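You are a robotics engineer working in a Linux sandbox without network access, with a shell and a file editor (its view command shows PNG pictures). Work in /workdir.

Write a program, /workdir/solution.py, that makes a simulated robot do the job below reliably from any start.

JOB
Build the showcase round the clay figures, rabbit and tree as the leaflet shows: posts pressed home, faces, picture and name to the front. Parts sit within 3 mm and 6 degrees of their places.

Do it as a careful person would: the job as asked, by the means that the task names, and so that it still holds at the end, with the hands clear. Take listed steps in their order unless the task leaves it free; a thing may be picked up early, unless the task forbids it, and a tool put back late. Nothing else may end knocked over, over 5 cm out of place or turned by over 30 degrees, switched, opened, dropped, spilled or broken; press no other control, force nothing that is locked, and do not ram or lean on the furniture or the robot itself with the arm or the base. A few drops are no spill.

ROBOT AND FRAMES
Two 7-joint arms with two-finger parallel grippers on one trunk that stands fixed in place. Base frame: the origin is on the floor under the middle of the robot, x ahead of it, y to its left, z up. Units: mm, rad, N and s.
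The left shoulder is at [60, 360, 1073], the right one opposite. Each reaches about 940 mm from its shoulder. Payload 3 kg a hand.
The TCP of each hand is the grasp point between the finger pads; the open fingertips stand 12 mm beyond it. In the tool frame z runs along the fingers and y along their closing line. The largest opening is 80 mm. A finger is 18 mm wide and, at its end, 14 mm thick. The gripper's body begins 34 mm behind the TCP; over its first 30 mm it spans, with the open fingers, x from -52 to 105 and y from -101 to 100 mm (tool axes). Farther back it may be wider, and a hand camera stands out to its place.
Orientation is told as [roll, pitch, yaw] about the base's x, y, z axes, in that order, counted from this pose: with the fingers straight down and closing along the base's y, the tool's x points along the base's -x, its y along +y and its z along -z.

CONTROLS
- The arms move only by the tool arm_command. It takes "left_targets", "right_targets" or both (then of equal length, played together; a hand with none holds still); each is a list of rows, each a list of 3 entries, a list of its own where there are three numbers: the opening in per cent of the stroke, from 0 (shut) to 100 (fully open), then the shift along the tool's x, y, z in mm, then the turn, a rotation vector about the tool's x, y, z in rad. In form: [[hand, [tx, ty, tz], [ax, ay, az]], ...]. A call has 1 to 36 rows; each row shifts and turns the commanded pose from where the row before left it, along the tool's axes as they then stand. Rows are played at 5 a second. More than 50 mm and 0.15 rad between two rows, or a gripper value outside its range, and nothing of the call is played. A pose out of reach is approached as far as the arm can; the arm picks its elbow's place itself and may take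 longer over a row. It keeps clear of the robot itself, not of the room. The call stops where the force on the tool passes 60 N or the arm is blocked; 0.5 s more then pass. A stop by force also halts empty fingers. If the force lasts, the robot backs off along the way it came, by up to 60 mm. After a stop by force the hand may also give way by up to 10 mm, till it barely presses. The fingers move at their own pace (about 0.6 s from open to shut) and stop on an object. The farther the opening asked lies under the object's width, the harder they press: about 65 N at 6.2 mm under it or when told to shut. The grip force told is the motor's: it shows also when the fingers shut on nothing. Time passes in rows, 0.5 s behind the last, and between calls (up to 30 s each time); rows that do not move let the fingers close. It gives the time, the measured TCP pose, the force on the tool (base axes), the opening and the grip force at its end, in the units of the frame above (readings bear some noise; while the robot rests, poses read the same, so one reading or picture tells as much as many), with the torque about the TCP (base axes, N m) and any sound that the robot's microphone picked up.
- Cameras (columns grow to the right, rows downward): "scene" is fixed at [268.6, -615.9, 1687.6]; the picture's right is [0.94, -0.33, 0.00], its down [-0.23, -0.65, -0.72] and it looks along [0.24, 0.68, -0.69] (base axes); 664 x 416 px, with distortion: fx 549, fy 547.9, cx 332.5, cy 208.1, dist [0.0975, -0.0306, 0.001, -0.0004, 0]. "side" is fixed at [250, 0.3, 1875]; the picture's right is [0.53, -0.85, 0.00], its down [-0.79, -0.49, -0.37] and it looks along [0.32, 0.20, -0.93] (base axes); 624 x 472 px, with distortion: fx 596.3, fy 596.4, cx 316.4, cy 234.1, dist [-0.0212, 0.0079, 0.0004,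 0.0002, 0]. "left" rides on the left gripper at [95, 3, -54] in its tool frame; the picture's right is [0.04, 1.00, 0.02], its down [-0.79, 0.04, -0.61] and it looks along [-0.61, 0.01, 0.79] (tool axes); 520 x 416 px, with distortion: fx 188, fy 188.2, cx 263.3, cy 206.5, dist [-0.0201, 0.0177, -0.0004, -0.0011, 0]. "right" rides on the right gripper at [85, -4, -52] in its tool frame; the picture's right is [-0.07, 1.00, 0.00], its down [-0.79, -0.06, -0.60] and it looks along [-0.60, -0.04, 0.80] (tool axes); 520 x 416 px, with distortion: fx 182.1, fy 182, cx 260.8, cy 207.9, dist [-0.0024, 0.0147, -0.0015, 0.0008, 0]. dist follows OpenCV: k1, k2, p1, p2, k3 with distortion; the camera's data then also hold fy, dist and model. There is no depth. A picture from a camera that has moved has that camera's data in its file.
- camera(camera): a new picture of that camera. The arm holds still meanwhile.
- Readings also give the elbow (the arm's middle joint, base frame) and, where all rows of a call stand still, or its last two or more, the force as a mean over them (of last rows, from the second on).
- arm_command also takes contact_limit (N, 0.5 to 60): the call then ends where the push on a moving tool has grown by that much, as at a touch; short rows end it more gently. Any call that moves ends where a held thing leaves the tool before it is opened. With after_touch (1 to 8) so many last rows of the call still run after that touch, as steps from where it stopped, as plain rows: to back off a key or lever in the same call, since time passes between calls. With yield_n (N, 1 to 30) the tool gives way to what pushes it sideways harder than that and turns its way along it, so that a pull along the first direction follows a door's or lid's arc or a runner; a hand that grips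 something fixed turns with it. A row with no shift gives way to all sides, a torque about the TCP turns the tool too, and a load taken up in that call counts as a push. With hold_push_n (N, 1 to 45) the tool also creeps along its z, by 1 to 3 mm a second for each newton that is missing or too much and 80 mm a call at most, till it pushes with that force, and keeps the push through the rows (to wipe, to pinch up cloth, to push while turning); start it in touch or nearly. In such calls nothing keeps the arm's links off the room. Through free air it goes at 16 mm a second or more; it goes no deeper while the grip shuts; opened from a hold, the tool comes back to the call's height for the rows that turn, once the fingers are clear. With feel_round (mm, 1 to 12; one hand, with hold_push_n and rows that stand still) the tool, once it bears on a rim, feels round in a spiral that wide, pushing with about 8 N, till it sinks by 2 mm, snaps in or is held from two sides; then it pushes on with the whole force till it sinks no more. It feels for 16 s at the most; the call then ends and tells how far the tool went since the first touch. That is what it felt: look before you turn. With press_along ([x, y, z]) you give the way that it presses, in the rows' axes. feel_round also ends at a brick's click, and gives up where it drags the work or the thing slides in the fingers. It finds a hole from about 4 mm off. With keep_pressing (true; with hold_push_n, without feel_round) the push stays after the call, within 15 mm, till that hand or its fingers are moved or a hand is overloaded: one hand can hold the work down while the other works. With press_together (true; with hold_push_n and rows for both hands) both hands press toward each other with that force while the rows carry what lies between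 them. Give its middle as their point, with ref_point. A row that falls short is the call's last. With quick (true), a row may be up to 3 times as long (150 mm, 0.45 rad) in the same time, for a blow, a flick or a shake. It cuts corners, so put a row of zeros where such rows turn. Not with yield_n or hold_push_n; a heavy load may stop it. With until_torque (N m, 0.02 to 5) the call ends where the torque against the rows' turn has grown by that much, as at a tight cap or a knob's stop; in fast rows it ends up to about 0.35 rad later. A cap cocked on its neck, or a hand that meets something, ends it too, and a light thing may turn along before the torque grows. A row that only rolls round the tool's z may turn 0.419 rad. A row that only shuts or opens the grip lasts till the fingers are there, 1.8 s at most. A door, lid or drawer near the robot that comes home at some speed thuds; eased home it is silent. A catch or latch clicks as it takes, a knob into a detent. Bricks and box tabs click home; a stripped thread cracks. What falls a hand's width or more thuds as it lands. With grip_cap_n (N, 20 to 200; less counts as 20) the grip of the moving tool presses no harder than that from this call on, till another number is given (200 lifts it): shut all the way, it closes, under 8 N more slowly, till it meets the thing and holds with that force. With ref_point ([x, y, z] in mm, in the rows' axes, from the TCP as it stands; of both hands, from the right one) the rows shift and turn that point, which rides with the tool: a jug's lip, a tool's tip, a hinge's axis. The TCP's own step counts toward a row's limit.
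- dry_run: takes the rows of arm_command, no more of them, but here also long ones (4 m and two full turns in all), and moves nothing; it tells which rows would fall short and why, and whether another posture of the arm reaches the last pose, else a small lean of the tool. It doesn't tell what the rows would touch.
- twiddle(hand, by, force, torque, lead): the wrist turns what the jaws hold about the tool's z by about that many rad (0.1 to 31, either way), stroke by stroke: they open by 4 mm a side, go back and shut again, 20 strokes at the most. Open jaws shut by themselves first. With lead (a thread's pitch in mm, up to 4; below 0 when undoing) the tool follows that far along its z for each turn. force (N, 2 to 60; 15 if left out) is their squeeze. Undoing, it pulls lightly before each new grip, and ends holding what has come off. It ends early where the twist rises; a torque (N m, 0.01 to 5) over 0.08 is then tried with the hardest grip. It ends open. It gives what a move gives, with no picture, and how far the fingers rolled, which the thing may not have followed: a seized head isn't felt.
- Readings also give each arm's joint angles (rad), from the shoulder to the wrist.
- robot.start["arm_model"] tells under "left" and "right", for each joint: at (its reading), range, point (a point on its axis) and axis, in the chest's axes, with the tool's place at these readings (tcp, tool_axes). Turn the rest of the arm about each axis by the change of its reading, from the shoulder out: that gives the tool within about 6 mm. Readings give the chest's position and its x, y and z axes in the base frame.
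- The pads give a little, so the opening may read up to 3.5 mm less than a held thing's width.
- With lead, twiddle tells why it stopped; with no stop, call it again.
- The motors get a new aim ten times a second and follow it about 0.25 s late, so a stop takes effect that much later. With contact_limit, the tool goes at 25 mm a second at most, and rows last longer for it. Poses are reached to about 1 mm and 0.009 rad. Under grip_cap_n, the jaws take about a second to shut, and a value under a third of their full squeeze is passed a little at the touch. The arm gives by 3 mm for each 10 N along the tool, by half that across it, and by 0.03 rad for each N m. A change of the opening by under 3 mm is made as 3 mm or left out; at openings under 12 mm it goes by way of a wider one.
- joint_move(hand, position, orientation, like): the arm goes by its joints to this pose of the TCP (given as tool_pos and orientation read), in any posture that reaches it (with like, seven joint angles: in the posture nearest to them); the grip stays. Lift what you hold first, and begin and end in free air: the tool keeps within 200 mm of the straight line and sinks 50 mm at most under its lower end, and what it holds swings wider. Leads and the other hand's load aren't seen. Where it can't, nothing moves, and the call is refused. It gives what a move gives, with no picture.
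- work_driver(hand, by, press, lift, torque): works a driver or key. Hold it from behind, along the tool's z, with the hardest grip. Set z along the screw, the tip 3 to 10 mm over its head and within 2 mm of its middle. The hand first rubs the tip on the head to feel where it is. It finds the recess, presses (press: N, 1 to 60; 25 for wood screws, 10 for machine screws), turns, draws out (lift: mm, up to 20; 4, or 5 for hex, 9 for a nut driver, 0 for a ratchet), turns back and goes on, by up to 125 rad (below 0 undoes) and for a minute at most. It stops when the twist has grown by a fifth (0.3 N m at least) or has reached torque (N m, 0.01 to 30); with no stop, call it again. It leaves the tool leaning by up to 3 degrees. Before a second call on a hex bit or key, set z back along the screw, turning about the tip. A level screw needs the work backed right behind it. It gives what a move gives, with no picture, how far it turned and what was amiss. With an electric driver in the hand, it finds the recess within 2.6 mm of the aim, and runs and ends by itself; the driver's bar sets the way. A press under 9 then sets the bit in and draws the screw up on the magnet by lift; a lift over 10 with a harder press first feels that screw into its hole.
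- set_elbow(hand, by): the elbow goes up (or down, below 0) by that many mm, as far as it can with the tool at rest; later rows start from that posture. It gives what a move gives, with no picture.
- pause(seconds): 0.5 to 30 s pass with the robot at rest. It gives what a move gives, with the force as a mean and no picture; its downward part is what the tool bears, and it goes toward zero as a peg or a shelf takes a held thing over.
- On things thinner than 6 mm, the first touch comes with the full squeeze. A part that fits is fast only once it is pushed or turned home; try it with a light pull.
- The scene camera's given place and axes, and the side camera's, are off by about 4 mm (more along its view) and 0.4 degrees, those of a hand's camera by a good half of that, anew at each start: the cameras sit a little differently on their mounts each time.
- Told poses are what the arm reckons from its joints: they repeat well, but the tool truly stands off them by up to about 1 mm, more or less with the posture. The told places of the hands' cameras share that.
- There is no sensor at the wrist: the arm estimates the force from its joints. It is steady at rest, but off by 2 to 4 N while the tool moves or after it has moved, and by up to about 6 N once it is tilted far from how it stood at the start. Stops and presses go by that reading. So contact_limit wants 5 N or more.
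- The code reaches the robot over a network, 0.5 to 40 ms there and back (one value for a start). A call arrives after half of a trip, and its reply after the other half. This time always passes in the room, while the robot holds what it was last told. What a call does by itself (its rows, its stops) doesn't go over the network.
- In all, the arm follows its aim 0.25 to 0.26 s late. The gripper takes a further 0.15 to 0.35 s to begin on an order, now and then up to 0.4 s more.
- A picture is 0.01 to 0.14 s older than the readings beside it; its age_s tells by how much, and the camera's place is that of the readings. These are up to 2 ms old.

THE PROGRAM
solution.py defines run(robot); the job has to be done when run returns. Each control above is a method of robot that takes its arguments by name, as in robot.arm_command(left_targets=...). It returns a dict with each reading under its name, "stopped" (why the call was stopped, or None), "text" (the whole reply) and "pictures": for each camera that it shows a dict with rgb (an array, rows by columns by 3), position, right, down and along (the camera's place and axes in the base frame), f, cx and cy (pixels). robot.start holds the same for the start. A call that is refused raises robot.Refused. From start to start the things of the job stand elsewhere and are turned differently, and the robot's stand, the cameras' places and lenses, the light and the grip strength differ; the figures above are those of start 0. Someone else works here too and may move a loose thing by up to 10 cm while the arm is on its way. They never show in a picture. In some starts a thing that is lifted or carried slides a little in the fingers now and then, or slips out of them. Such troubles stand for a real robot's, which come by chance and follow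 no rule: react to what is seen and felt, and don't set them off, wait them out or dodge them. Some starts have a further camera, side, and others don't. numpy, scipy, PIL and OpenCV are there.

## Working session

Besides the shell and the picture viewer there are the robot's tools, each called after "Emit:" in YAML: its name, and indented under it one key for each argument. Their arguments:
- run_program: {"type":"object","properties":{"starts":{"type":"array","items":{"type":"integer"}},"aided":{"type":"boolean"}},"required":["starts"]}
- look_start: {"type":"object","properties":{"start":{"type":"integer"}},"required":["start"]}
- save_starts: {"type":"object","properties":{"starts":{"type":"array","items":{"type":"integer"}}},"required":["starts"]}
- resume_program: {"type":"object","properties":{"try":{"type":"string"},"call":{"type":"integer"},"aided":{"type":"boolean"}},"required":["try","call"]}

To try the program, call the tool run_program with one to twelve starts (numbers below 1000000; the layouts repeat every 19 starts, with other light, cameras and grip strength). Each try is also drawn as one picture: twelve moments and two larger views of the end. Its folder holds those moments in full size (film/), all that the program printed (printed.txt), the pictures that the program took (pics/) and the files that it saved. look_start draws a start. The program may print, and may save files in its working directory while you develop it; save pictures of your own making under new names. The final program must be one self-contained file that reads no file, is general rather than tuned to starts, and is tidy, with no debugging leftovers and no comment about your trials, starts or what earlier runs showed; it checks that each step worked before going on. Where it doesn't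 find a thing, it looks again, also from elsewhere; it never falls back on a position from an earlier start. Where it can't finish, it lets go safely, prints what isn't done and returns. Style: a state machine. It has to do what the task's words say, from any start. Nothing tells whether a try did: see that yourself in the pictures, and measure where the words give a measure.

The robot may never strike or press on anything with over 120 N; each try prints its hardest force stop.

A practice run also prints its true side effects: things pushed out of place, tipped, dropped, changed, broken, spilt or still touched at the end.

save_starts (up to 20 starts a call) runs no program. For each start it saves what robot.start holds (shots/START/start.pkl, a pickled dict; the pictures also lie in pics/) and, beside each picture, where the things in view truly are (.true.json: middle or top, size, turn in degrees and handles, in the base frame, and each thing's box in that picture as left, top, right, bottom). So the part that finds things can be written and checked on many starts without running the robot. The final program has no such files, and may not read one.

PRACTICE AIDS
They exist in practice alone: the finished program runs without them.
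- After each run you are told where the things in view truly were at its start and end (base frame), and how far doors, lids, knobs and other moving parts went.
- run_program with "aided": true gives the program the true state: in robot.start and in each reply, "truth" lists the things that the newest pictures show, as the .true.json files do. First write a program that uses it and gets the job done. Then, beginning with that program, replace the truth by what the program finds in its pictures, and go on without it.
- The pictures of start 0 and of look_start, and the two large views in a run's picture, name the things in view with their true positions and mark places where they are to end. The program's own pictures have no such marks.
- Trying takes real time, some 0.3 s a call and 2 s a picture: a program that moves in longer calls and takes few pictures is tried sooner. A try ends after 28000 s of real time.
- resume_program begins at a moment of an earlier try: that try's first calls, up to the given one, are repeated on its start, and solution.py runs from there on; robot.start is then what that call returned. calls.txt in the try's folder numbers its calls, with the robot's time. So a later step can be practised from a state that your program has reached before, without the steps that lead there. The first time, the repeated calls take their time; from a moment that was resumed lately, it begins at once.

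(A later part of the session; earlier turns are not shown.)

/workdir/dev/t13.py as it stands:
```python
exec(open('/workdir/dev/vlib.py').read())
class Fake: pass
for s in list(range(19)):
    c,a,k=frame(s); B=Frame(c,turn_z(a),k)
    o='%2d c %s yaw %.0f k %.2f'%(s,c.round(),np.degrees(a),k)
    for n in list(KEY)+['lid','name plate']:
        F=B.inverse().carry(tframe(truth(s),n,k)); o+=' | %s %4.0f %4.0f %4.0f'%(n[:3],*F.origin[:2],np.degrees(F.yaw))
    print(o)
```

```bash
cd /workdir && cat dev/vlib.py dev/log.py dev/common.py dev/e6.py dev/t15.py dev/show.py dev/calls.py; cat build.sh; ls runs
```

```text
import numpy as np, cv2, pickle, json, glob, sys
sys.path.insert(0,'/workdir')
from scipy.spatial.transform import Rotation as Rot
def proj(c,P):
    P=np.asarray(P,float); R=np.array([c['right'],c['down'],c['along']]); q=(P-c['position'])@R.T
    x=q[...,0]/q[...,2]; y=q[...,1]/q[...,2]; k1,k2,p1,p2,k3=c['dist']; r=x*x+y*y; g=1+k1*r+k2*r*r+k3*r**3
    return np.stack([c['f']*(x*g+2*p1*x*y+p2*(r+2*x*x))+c['cx'],c['fy']*(y*g+p1*(r+2*y*y)+2*p2*x*y)+c['cy']],-1)
def rect(c,O,U,V,nu,nv):
    u,v=np.meshgrid(np.arange(nu),np.arange(nv)); P=np.array(O)+u[...,None]*np.array(U)+v[...,None]*np.array(V)
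    m=proj(c,P).astype(np.float32); return cv2.remap(c['rgb'],m[...,0],m[...,1],cv2.INTER_CUBIC)
def save(f,im): cv2.imwrite(f,np.ascontiguousarray(im[...,::-1]) if im.ndim==3 else im)
def tile(ims,cols):
    h=max(i.shape[0] for i in ims); w=max(i.shape[1] for i in ims); W=np.zeros((h*((len(ims)+cols-1)//cols),w*cols,3),np.uint8)
    for n,i in enumerate(ims):
        if i.ndim==2: i=np.dstack([i]*3)
        W[h*(n//cols):h*(n//cols)+i.shape[0],w*(n%cols):w*(n%cols)+i.shape[1]]=i
    return W
def truth(s):
    T={}
    for f in glob.glob(f'/workdir/shots/{s}/pics/*.true.json'):
        for t in json.load(open(f))['things']: T[(t['name'],tuple(t['centre']))]=t
    return [T[k] for k in sorted(T)]
def frame(s):
    """board frame from truth: centre(x,y,z board top), yaw, scale"""
    T=truth(s); g=lambda n:[t for t in T if n in t['name']]
    P=g('plinth')
    if P: P=P[0]; return np.array([*P['centre'][:2],P['foot_top_z'][0]]),np.radians(P['yaw']),P['size'][0]/180
    b=g('backdrop')[0]; a=np.radians(b['yaw']); k=g('lid')[0]['size'][0]/170
    m=np.mean([t['centre'][:2] for t in g('post')],0); ex=np.array([np.cos(a),np.sin(a)]); ey=np.array([-ex[1],ex[0]])
    return np.array([*(m-k*(204.5*ex+135*ey)),g('tree')[0]['foot_top_z'][0]]),a,k
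def shots(run,tag=None,hand=None):
    L=pickle.load(open(f'/workdir/runs/{run}/log.pkl','rb')); out=[]
    for k,h,t,_,r in L:
        if 'left_tool_pos' in r: last=r
        if k=='cam' and (tag is None or t==tag) and (hand is None or h==hand):
            c=dict(r['pictures'][h]); c['hand']=h; c['reply']=r; c['tag']=t; c['last']=last; out.append(c)
    return out
def axes(a): 
    ex=np.array([np.cos(a),np.sin(a),0]); return ex,np.array([-ex[1],ex[0],0]),np.array([0,0,1.])
def grid(im,x0,y0,s,step=10):
    im=im.copy(); H,W=im.shape[:2]
    for x in range(int(np.ceil(x0/step))*step,int(x0+W/s),step):
        u=int(round((x-x0)*s)); im[::6,u]=(0,255,255); cv2.putText(im,str(x),(u-8,10),0,0.35,(0,255,255),1)
    for y in range(int(y0//step)*step,int(y0-H/s),-step):
        v=int(round((y0-y)*s)); im[v,::6]=(0,255,255); cv2.putText(im,str(y),(0,v+3),0,0.35,(0,255,255),1)
    return im
for _f in sorted(glob.glob('/workdir/src/*.py')): exec(compile(open(_f).read(),_f,'exec'))
def draw(shot,edges,z=3,rot=True,crop=None,im=None,col=(0,255,255)):
    if im is None: im=cv2.resize(np.clip(shot.rgb,0,255).astype(np.uint8),None,fx=z,fy=z,interpolation=cv2.INTER_CUBIC)
    px=shot.project(edges[:,:3])
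    for u,v in px:
        cv2.circle(im,(int(round(((u+.5)*z-.5)*8)),int(round(((v+.5)*z-.5)*8))),6,col,-1,cv2.LINE_AA,3)
    if crop is not None:
        ok=(px[:,0]>0)&(px[:,0]<520)&(px[:,1]>0)&(px[:,1]<416)
        if ok.any():
            a=np.maximum(px[ok].min(0)-crop,0).astype(int)*z; b=(px[ok].max(0)+crop).astype(int)*z; im=im[a[1]:b[1],a[0]:b[0]]
    return np.ascontiguousarray(im[::-1,::-1]) if rot else im
np.set_printoptions(precision=2,suppress=True,linewidth=200)

R0=np.diag([-1.,1.,-1.])
def rpy(r,p,y): return Rot.from_euler('xyz',[r,p,y]).as_matrix()@R0
def mount(run,h):
    T=[];M=[]
    for p in shots(run,'fingers',h)[1:]:
        r=p['last']; sh=Shot(p); R=rpy(*r[h+'_orientation']); T.append(sh.told_axes@(sh.told_place-r[h+'_tool_pos'])); M.append(sh.told_axes@R)
    u,_,vt=np.linalg.svd(np.mean(M,0)); M0=u@vt
    mount.sd=(np.std(T,0),np.std([Rot.from_matrix(M0.T@m).as_rotvec() for m in M],0)*1000)
    return M0.T@np.mean(T,0),M0
def toolof(sh,m):
    R=sh.told_axes.T@m[1]; return sh.told_place-R@m[0],R
def srect(sh,O,U,V,nu,nv):
    u,v=np.meshgrid(np.arange(nu),np.arange(nv)); P=np.array(O)+u[...,None]*np.array(U)+v[...,None]*np.array(V)
    return np.clip(sh.sample(sh.project(P)),0,255).astype(np.uint8)
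def cshots(s,tag,h):
    X=pickle.load(open('/workdir/dev/cal3.pkl','rb'))[s,h]; run=f'004_start{s}'; m=mount(run,h); S=[]
    for p in shots(run,tag,h):
        sh=Shot(p,X[5:11]); sh.tool=toolof(sh,m); S.append(sh)
    A=turn_z(X[3])*X[4]; O=X[:3]-A[:,2]*22
    return S,O,A
def placed(edges, origin, axes, scale=1.0):
    return np.c_[origin + scale * edges[:, :3] @ axes.T, edges[:, 3:6] @ axes.T, edges[:, 6:9] @ axes.T]



def lastrun(s): return sorted(glob.glob(f'/workdir/runs/*_start{s}'))[-1].split('/')[-1]
class Run:
    def __init__(s,run):
        if isinstance(run,int): run=lastrun(run)
        D=pickle.load(open(f'/workdir/runs/{run}/log.pkl','rb')); s.name=run; s.log=D['log']; s.start=D['start']; s.notes=D['notes']; s.shots=[]
        for d in D['shots']:
            r=s.log[d['call']][2]; sh=Shot(r['pictures'][d['side']],d['fix']); sh.truth=r.get('truth')
            sh.free=np.unpackbits(d['free'])[:sh.free.size].reshape(sh.free.shape); sh.tool=Frame(*d['tool'])
            for k in ('opening','side','tag','call','pose','fix'): setattr(sh,k,d[k])
            sh.board=d['board'] and Frame(*d['board']); sh.plinth=d['plinth'] and Frame(*d['plinth']); s.shots.append(sh)
        for sh in s.shots: sh.tone=np.mean([x.rgb.mean((0,1)) for x in s.get('',sh.side)[:2]],0)
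    def get(s,tag='',side=None): return [x for x in s.shots if tag in x.tag and side in (None,x.side)]
    def at(s,call): return [x for x in s.shots if x.call==call][0]
def u8(a): return np.clip(a,0,255).astype(np.uint8)
def up(sh): return np.ascontiguousarray(u8(sh.rgb)[::-1,::-1])
def label(im,t): im=np.ascontiguousarray(im); cv2.putText(im,str(t),(3,12),0,0.45,(255,0,0),1); return im

KEY={'pink figure':'pink clay','purple figure':'purple clay','rabbit':'clay rabbit','tree':'clay tree'}
def tframe(T,name,k):
    t=[t for t in T if KEY.get(name,name) in t['name']][0]; return Frame([*t['centre'][:2],t['foot_top_z'][0]],turn_z(np.radians(t['yaw'])),k)
import time


import pickle, traceback, sys, time
np.set_printoptions(precision=2, suppress=True, linewidth=200)
LOG, SHOTS, NOTES = [], [], {}
class Logged:
    def __init__(s, robot):
        s._r = robot; s.start = robot.start; s.Refused = robot.Refused
    def __getattr__(s, name):
        def call(**kw):
            r = getattr(s._r, name)(**kw); LOG.append((name, kw, dict(r))); return r
        return call
def _fr(f): return None if f is None else (f.origin.copy(), f.axes.copy(), f.scale)
_look = Arm.look
def _logged_look(self, tag=None):
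    shot = _look(self)
    names = [f.name for f in traceback.extract_stack()[:-1]]
    SHOTS.append(dict(call=len(LOG) - 1, side=self.side, tag=tag or '/'.join(names[-4:]), fix=self.fix.copy(), tool=_fr(shot.tool), opening=shot.opening,
                      free=np.packbits(shot.free), board=_fr(getattr(self, 'board', None)), plinth=_fr(getattr(self, 'plinth', None)), pose=self.pose.copy()))
    return shot
Arm.look = _logged_look
_run = run
def run(robot):
    t0 = time.process_time()
    try:
        _run(Logged(robot))
    except Exception:
        traceback.print_exc(file=sys.stdout)
    finally:
        print('cpu %.0f calls %d shots %d' % (time.process_time() - t0, len(LOG), len(SHOTS)))
        pickle.dump(dict(start=dict(robot.start), log=LOG, shots=SHOTS, notes=NOTES), open('log.pkl', 'wb'))


LEVEL = Frame(np.zeros(3), np.eye(3))
def begin(robot):
    L, R = Arm(robot, 'left'), Arm(robot, 'right')
    for A in (L, R):
        A.move(at_height(A.aim, A.rest[2]), A.rest)
    guesses = [(620, 20), (620, 250), (620, -200)]
    for A in (R, L):
        fit = survey(A, guesses)
        B = A.board
        print(A.side, B.origin, '%.2f %.4f' % (np.degrees(B.yaw), B.scale), A.fix * [1, 1, 1, 1e3, 1e3, 1e3], '%.2f %.2f' % (fit.share, fit.rms))
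        guesses.insert(0, B.origin[:2])
        if A is R: A.move(at_height(A.aim, A.rest[2]), A.rest)
    return L, R
TRUTH = {}
def learn(A):
    for name, kw, r in [(0, 0, A.robot.start)] + LOG:
        for t in r.get('truth') or []: TRUTH[t['name']] = t
def true_frame(A, key):
    learn(A); t = [t for n, t in TRUTH.items() if key in n][0]
    return A.board.inverse().carry(Frame([*t['centre'][:2], t['foot_top_z'][0]], turn_z(np.radians(t['yaw'])), A.board.scale)), t
def say(A, tag):
    print('  #%d' % len(LOG), tag, 't=%.0f' % A.reply['time'], A.board.to_local(A.pose[:3]), 'err', A.pose[:3] - A.aim[:3], (A.pose[3:] - A.aim[3:]) * 1e3, 'F', A.force, 'g', A.opening, A.reply[A.side + '_grip_force'], (A.reply['stopped'] or '')[:17])
def hop(A, pose, z=200, settle=0):
    z = A.board.origin[2] + z
    A.move(A.within_reach(at_height(A.aim, max(z, A.aim[2]))), A.within_reach(at_height(pose, max(z, pose[2]))), pose, settle=settle)
def tell(A, key):
    f, t = true_frame(A, key); print('     true', f.origin, 'yaw %.0f tilt %d' % (np.degrees(f.yaw), t['tilt']))
def truths(A, key):
    for name, kw, r in LOG[::-1]:
        if name == 'camera':
            return [(A.board.to_local(t['centre']).round(1).tolist(), round(math.degrees(wrap(math.radians(t['yaw']) - A.board.yaw))), t['tilt']) for t in r.get('truth') or [] if key in t['name']]
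def text(A): print('     >', [l for l in A.reply['text'].split('\n') if not l.startswith(('left_', 'right_', 'chest', 'time'))])


def case_edges(eye): return np.vstack([PLINTH_EDGES[48:]] + [LEVEL.child((*h, 22)).edges(post_edges(eye - (*h, 22))) for h in HOLES])
def posts(A):
    B = A.board; k = B.scale; S = []
    for place, yaw in (((170, 90, 160), 0), ((230, 100, 160), 0.5)):
        hop(A, view_pose(A, B, place, yaw), 180, settle=2); S.append(A.look('posts'))
    P = B
    for i, (x, hole) in enumerate(zip((135, 181, 227, 273), (0, 2, 1, 3))):
        F, fit = fit_part(post_edges, B.child((x, 135, 14)), S, (2, 2, 1, .1, .01, .01), pivot=50)
        F = Frame(F.origin, turn_z(F.yaw), k)
        H = held_by(Grasp((0, 0, 78), 0, 0, 0, 0), k)
        p = A.pose_for(F.carry(H.inverse())); A.asked = 28
        hop(A, shifted(p, 45 * UP), 180); A.feel(p); A.grip(0, 200); A.feel(shifted(A.aim, 20 * UP), 30)
        T = P.child((*HOLES[hole], 22)); q = A.pose_for(T.carry(H.inverse()))
        hop(A, shifted(q, 20 * UP), 240, settle=2)
        sh = A.look('post held')
        F, fit = fit_part(post_edges, sh.tool.carry(H), [sh], (1, 1, .5, .02, .02, .02), pivot=78)
        H2 = sh.tool.inverse().carry(F)
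        P, fit = fit_part(plinth_edges, P, [sh], (2, 2, .3, .02, .001, .001))
        T = P.child((*HOLES[hole], 22)); q = A.pose_for(T.carry(H2.inverse()))
        A.move(shifted(q, 14 * UP), settle=2)
        A.feel(shifted(q, -3 * UP), 6, 2.0); say(A, 'touch %.2f' % (A.pose[2] - q[2]))
        for f in (15, 30, 50):
            A.feel(shifted(q, -35 * UP), f, 2); say(A, 'push %d %.2f %s' % (f, A.pose[2] - q[2], A.reply.get('heard')))
            if A.reply.get('heard'): break
        A.grip(30); A.move(shifted(A.aim, 50 * UP), step=15)
    hop(A, A.rest)
def panes(A):
    B = A.board; k = B.scale; P = B
    for place, yaw, lean in (((-195, 0, 150), 0, 0), ((-195, -10, 125), 0, 0.5), ((-195, 100, 135), 0, 0.2)):
        hop(A, view_pose(A, B, place, yaw, lean), 180, settle=2); A.look('rack')
    for y, w, place, tyaw, off in ((135, 140, (0, 60), 0, (0, 1.8)), (45, 90, (-75, 10), 1, (2.4, 0)), (0, 90, (75, 10), 1, (0, 0)), (90, 140, (0, -40), 0, (0, -1.8))):
        A.asked = 80
        hop(A, view_pose(A, B, (-195, y + 10, 130), 0, 0), 180, settle=2); A.look('pane front')
        F = B.child((-195, y, 3)); H = held_by(Grasp((0, 0, 90), -math.pi / 2, 0, 0, 0), k)
        p = A.pose_for(F.carry(H.inverse())); A.asked = 30
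        hop(A, shifted(p, 35 * UP), 140, settle=2); A.look('pane hover')
        A.feel(p); A.move(p, settle=2); A.look('pane at'); A.grip(0, 200); say(A, 'gripped'); A.look('pane gripped')
        A.feel(shifted(A.aim, 20 * UP), 30)
        T = P.child((*place, 22), tyaw * math.pi / 2); q = A.pose_for(T.carry(H.inverse()))
        hop(A, shifted(q, 115 * k * UP), 250, settle=2); sh = A.look('pane held')
        P, fit = fit_part(case_edges, P, [sh], (2, 2, .3, .02, .001, .001)); print('   plinth', B.to_local(P.origin), fit.share, truths(A, 'plinth'))
        while True:
            T = P.child((*place, 22), tyaw * math.pi / 2).child((*off, 0)); q = A.pose_for(T.carry(H.inverse()))
            A.move(at_height(A.aim, q[2] + 104 * k), shifted(q, 104 * k * UP), settle=1); say(A, 'over %s' % (off,))
            A.feel(shifted(q, 85 * k * UP), 6, 1.0); say(A, 'touch %.2f' % ((A.pose[2] - q[2]) / k))
            if A.pose[2] - q[2] < 90 * k or np.hypot(*off) < 0.1: break
            A.look('pane stuck'); print(truths(A, 'pane'), truths(A, 'backdrop'))
            off = np.array(off) - 0.3 * unit(np.array(off, float))
        A.look('pane touch'); print(truths(A, 'pane'), truths(A, 'backdrop'))
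        A.feel(shifted(q, -5 * UP), 8, 4); say(A, 'home %.2f %s' % (A.pose[2] - q[2], A.reply.get('heard')))
        A.look('pane pushed')
        A.grip(16); A.look('pane open'); A.move(shifted(A.aim, 50 * UP), step=15, settle=2); A.look('pane after'); print(truths(A, 'pane'), truths(A, 'backdrop'))
    hop(A, A.rest)
def lid(A):
    B = A.board; k = B.scale; P = B; A.asked = 80
    for place in ((210, -20, 200), (210, -40, 130), (0, 10, 190)):
        hop(A, view_pose(A, B, place, 0, 0), 200, settle=2); sh = A.look('lid view')
    P, fit = fit_part(case_edges, P, [sh], (2, 2, .3, .02, .001, .001)); print('   plinth', B.to_local(P.origin), fit.share, truths(A, 'plinth'))
    F = true_frame(A, 'lid')[0]; F = B.child((*F.origin[:2], 10), wrap(F.yaw, math.pi))
    H = held_by(Grasp((0, 0, 22), 0, 0, 0, 0), k); p = A.pose_for(F.carry(H.inverse())); A.asked = 40
    hop(A, shifted(p, 60 * UP), 200, settle=2); A.look('lid hover'); say(A, 'hover')
    A.feel(p); A.look('lid at'); A.grip(0, 200); say(A, 'gripped'); A.look('lid gripped'); A.feel(shifted(A.aim, 20 * UP), 30); A.look('lid lifted'); print(truths(A, 'lid'))
    T = P.child((0, 10, 122)); q = A.pose_for(T.carry(H.inverse()))
    hop(A, shifted(q, 20 * UP), 200, settle=2); A.look('lid held'); print(truths(A, 'lid')); off = (3, 0)
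    while True:
        q = A.pose_for(T.child((*off, 0)).carry(H.inverse()))
        A.move(at_height(A.aim, q[2] + 12), shifted(q, 12 * UP), settle=1); say(A, 'over %s' % (off,))
        A.feel(shifted(q, -6 * UP), 6, 1.0); say(A, 'touch %.2f %s' % ((A.pose[2] - q[2]) / k, A.reply.get('heard'))); A.look('lid touch'); print(truths(A, 'lid'))
        if A.pose[2] - q[2] < 3 or np.hypot(*off) < 0.1: break
        off = np.array(off) - 0.5 * unit(np.array(off, float))
    A.feel(shifted(q, -20 * UP), 15, 2); say(A, 'push %.2f %s' % ((A.pose[2] - q[2]) / k, A.reply.get('heard')))
    A.grip(40); A.move(shifted(A.aim, 50 * UP), step=15, settle=2); A.look('lid after'); print(truths(A, 'lid'), truths(A, 'plinth'))
    return P
def plate(A, P):
    B = A.board; k = B.scale; A.asked = 80
    for place, yaw in (((205, 75, 120), 0), ((215, 75, 70), 0), ((205, 75, 100), 1.57), ((215, 65, 100), 2.6)):
        hop(A, view_pose(A, B, place, yaw, 0), 190, settle=2); sh = A.look('plate view')
    F = B.child((205, 75, 3)); H = held_by(Grasp((0, 0, 25), math.pi / 2, 0, 0, 0), k); p = A.pose_for(F.carry(H.inverse())); A.asked = 20
    hop(A, shifted(p, 100 * UP), 190, settle=2); A.look('plate hover')
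    hop(A, A.rest)
def run(robot):
    L, R = begin(robot); L.move(at_height(L.aim, L.rest[2]), L.rest)
    posts(R); panes(L); plate(R, lid(R))
exec(open('/workdir/dev/vlib.py').read())
import time
for s in map(int,sys.argv[1:]):
    R=Run(f'005_start{s}')
    for side,things in (('left',[Backdrop('backdrop',140,(0,0),0),Pane('wide',140,(0,0),0),Pane('narrow',90,(0,0),0)]),('right',[Post('post'),Lid('lid'),Plate('name plate')])):
        S0=R.get('survey',side); S=R.get(side,side); B,fx,_=calibrate(S0,S[0].board,camera_shift(S0[:2]),(6,4,3,2,2))
        for sh in S: sh.correct(fx)
        print(s,side,[B.to_local(x.tool.origin).round() for x in S[:2]])
        for th in things:
            t0=time.time(); st=th.stances()[:1]; th.stances=lambda:st
            out=list(th.search(B,S[:2],(-150 if side=='left' else 190,30),180,[(0,0,0,90,75,0,22)]))
            print('  ',th.name,'cpu %.1f'%(time.time()-t0),'true',[(B.to_local(t['centre'])[:2].round(1).tolist(),round(np.degrees(wrap(np.radians(t['yaw'])-B.yaw)))) for t in truth(s) if KEY.get(th.name,th.name) in t['name']][:2])
            for f in out[:5 if th.name=='post' else 3]:
                F=B.carry(f); print('        %.2f'%th.score(F,S[:2])[0],f.origin.round(1),'%.0f %.1f'%(np.degrees(f.yaw),np.degrees(tilt_of(f))),'%.2f'%th.redness(F,S[:2]) if isinstance(th,Pane) else '')
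exec(open('/workdir/dev/vlib.py').read())
R=Run(int(sys.argv[1]) if sys.argv[1].isdigit() else sys.argv[1]); S=R.get(sys.argv[2])
if len(sys.argv)>3: S=eval('S['+sys.argv[3]+']') if ':' in sys.argv[3] else [R.at(int(c)) for c in sys.argv[3].split(',')]
print(len(S)); save('v/a.png',tile([label(up(x),f'{x.call} {x.tag[-50:]}') for x in S[:12]],min(3,len(S))))
exec(open('/workdir/dev/vlib.py').read())
R=Run(int(sys.argv[1]) if sys.argv[1].isdigit() else sys.argv[1]); a,b=map(int,sys.argv[2:4])
for i,(n,kw,r) in list(enumerate(R.log))[a:b]:
    if n=='camera':
        print(i,'cam',kw['camera'],[x.tag for x in R.shots if x.call==i]); continue
    h='left' if 'left_targets' in kw or kw.get('hand')=='left' else 'right'
    B=[x.board for x in R.shots if x.side==h and x.board][-1]
    rows=kw.get(h+'_targets',[]); o={k:v for k,v in kw.items() if 'targets' not in k}
    if h+'_tool_pos' not in r: print(i,n,r['text']); continue
    print(i,h[0],'%d rows'%len(rows),np.sum([x[1] for x in rows],0),'ask %.0f'%(rows[-1][0]*.8 if rows else -1),o,'t%.1f'%r['time'],B.to_local(r[h+'_tool_pos']),r[h+'_orientation'],'F',r[h+'_contact_force'],'T',r[h+'_torque'],'g',r[h+'_opening'],r[h+'_grip_force'],
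      [l[:int(sys.argv[4]) if len(sys.argv)>4 else 70] for l in r['text'].split('\n') if not l.startswith(('left','right','chest','time'))])
#!/bin/bash
# build.sh            -> final program;  build.sh dev/x.py ... -> with logging and extra files
cd /workdir
if [ $# -eq 0 ]; then cat src/*.py > solution.py; else cat src/*.py "$@" dev/log.py > solution.py; fi
python -m py_compile solution.py && wc -l solution.py
002_start0
004_start1
004_start10
004_start17
005_start12
005_start15
005_start16
005_start9
006_start16
006_start9
009_start10
009_start16
009_start9
010_start10
010_start15
011_start10
011_start15
012_start10
012_start15
```

View /workdir/start0/pics/000_side.png

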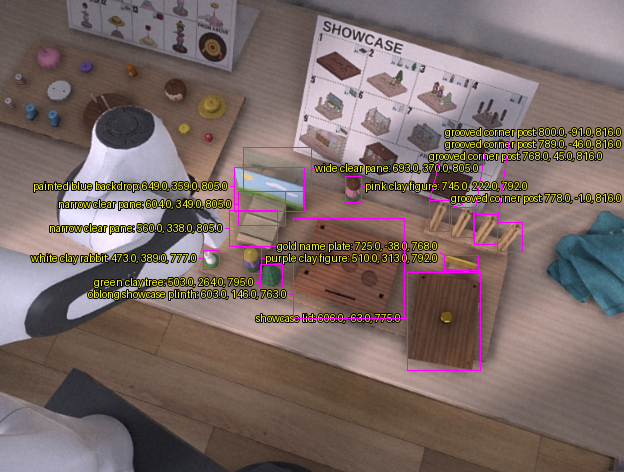

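```bash
cd /workdir && export OMP_NUM_THREADS=1 && python dev/show.py 012_start15 'plate' && python dev/t13.py 2>&1 | head -30; cat dev/e4.py
```

```text
5
 0 c [603. 146. 752.] yaw -77 k 1.01 | pin  -42  154  157 | pur -182  -52  -49 | rab -263  -71 -120 | tre -136  -70  144 | lid  202  -44  -82 | nam  204   77 -180
 1 c [540.  74. 761.] yaw -95 k 1.02 | pin -227  -63  -52 | pur -188  -48  172 | rab  -59  141   23 | tre -124  -75 -147 | lid  207  -53  149 | nam  205   74 -180
 2 c [606. -67. 762.] yaw -102 k 1.03 | pin -233  -30    4 | pur  -44  120   95 | rab -191  -69   75 | tre -138  -65   73 | lid  214  -49 -160 | nam  205   75  180
 3 c [634. 147. 750.] yaw -78 k 1.00 | pin -209  -74  150 | pur  -80  109  166 | rab -267  -78 -157 | tre -139  -61 -142 | lid  217  -51   23 | nam  206   74  180
 4 c [694. 123. 754.] yaw -88 k 0.93 | pin  -85  150  127 | pur -236  -38  -67 | rab -186  -71  164 | tre -138  -78  -98 | lid  223  -50   22 | nam  206   73  180
 5 c [627. -88. 746.] yaw -94 k 1.02 | pin -207  -73 -168 | pur -257  -66  156 | rab  -52  136  -87 | tre -133  -51  130 | lid  223  -44  166 | nam  205   76 -180
 6 c [678. -23. 754.] yaw -91 k 1.02 | pin -246  -74 -110 | pur -179  -48  102 | rab  -91  153  127 | tre -125  -59 -100 | lid  219  -36  -22 | nam  206   73  180
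 7 c [640. -54. 744.] yaw -102 k 1.01 | pin -250  -50 -140 | pur -169  -70  132 | rab  -29  117 -129 | tre -125  -60   55 | lid  204  -40   -1 | nam  205   75  180
 8 c [603. 211. 754.] yaw -81 k 0.96 | pin -263  -77  -33 | pur -186  -59   15 | rab  -84  126  148 | tre -132  -75  122 | lid  212  -52 -164 | nam  206   74  180
 9 c [556. 186. 751.] yaw -77 k 0.92 | pin -182  -81 -113 | pur -256  -58  158 | rab  -97  123   98 | tre -132  -51  145 | lid  211  -30   87 | nam  205   75 -180
10 c [546.   6. 756.] yaw -91 k 1.00 | pin  -52  125 -178 | pur -259  -57  107 | rab -178  -51 -151 | tre -122  -75  164 | lid  210  -28  -24 | nam  204   77  180
11 c [710. -63. 748.] yaw -102 k 0.96 | pin  -90  108 -161 | pur -241  -42  175 | rab -194  -52  -10 | tre -134  -67  -86 | lid  203  -37 -172 | nam  206   75  180
12 c [ 700. -142.  756.] yaw -100 k 0.95 | pin  -73  116   95 | pur -194  -44  -88 | rab -239  -72   -9 | tre -129  -49 -105 | lid  221  -41   20 | nam  205   74  180
13 c [551. -28. 755.] yaw -100 k 0.93 | pin -196  -73  -53 | pur -262  -68 -135 | rab  -70  128  -10 | tre -125  -61   -0 | lid  239  -42   77 | nam  205   75  180
14 c [549. -48. 762.] yaw -104 k 1.02 | pin  -73  154   64 | pur -248  -55 -161 | rab -195  -67   -4 | tre -149  -57 -164 | lid  229  -34 -157 | nam  206   73 -180
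15 c [561. -99. 744.] yaw -93 k 1.02 | pin -212  -63 -167 | pur  -84  107 -142 | rab -271  -55 -117 | tre -144  -49  -78 | lid  202  -17   13 | nam  206   75  180
16 c [628.  52. 761.] yaw -86 k 1.02 | pin -193  -64  -92 | pur  -75  127   17 | rab -234  -56 -118 | tre -142  -70  133 | lid  202  -46 -179 | nam  198   59  176
17 c [566. 115. 744.] yaw -83 k 1.00 | pin  -75  122   61 | pur -173  -72  -80 | rab -232  -34  176 | tre -125  -58   -6 | lid  228  -36 -163 | nam  191   91 -177
18 c [610. 171. 757.] yaw -75 k 0.96 | pin -228  -41  -77 | pur -205  -78    5 | rab  -83  125   46 | tre -128  -69   27 | lid  215  -61  -39 | nam  206   73 -180


def run(robot):
    L, R = begin(robot); A = L; B = A.board; k = B.scale
    hop(A, view_pose(A, B, (-150, 20, 200), 0), settle=2); A.look('over')
    names = {'rabbit': ('clay rabbit', RABBIT_BULK, 32, 17), 'tree': ('clay tree', TREE_BULK, 60, 31), 'pink figure': ('pink clay', DOLL_BULK, 60, 26), 'purple figure': ('purple clay', DOLL_BULK, 60, 26)}
    fixed = list(FIXTURES) + [(-195, y, 0, w, 1.5, 4, 101) for y, w in ((2, 45), (47, 45), (92, 70), (137, 70))] + [(x, 134, 0, 8, 8, 0, 122) for x in (136, 182, 228, 274)]
    for name, (key, bulk, z, w) in names.items():
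        F = {n: true_frame(A, v[0])[0] for n, v in names.items()}
        solids = fixed + [p for n in names if n != name for p in prisms(F[n], names[n][1])]
        grasps = [Grasp((0, 0, z), y, p, w * k + 9, 0) for y in np.radians(np.arange(0, 360, 15)) for p in np.arange(-0.9, 0.8, 0.15)]
        targets = [(0.1 * abs(y), LEVEL.child((*SEATS[name], 17), y)) for y in np.radians(np.arange(-180, 180, 15))]
        t0 = time.process_time()
        _, g, T = choose_grasp([A], grasps, F[name], targets, bulk, solids)
        print(name, F[name].origin, np.degrees(F[name].yaw), g, np.degrees(T.yaw), 'cpu', time.process_time() - t0)
        H = held_by(g, k)
        p = A.pose_for(B.carry(F[name]).carry(H.inverse())); q = A.pose_for(B.carry(T).carry(H.inverse()))
        A.asked = g.opening
        hop(A, shifted(p, 60 * UP), settle=2); A.look('hover ' + name)
        A.feel(p); say(A, 'down'); A.look('at ' + name)
        A.grip(0, 20); say(A, 'gripped'); A.look('gripped ' + name); tell(A, key)
        A.move(shifted(A.aim, 40 * UP), step=10); say(A, 'lifted')
        hop(A, shifted(q, 15 * UP), 210, settle=2); say(A, 'over'); A.look('held ' + name); tell(A, key)
        A.feel(shifted(q, -6 * UP), 6, 1.5); say(A, 'set'); 
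        A.look('set ' + name); tell(A, key)
        A.grip(g.opening); say(A, 'open'); A.move(shifted(A.aim, 60 * UP), step=15, settle=2); say(A, 'up'); A.look('after ' + name)
        f, t = true_frame(A, key); print(f.origin, np.degrees(f.yaw), t['tilt'])
        A.asked = 80
        for y in (1.0, 0.0, -0.8, -1.57, -2.4, -3.1):
            top = {'rabbit': 70, 'tree': 95}.get(name, 122)
            pose = view_pose(A, B, (*SEATS[name], top), y, 0.0 if top < 100 else 0.3)
            if abs(pose[3] - A.easy_yaw(pose)) < 2.5: A.move(pose, settle=2); A.look('orbit ' + name)
        for lean, place in ((0.5, (0, 0, top)), (0.7, (0, 20, top + 10))):
            hop(A, view_pose(A, B, np.r_[SEATS[name], 0] + place, 0, lean), 150, settle=2); A.look('orbit ' + name)
    hop(A, A.rest)
```

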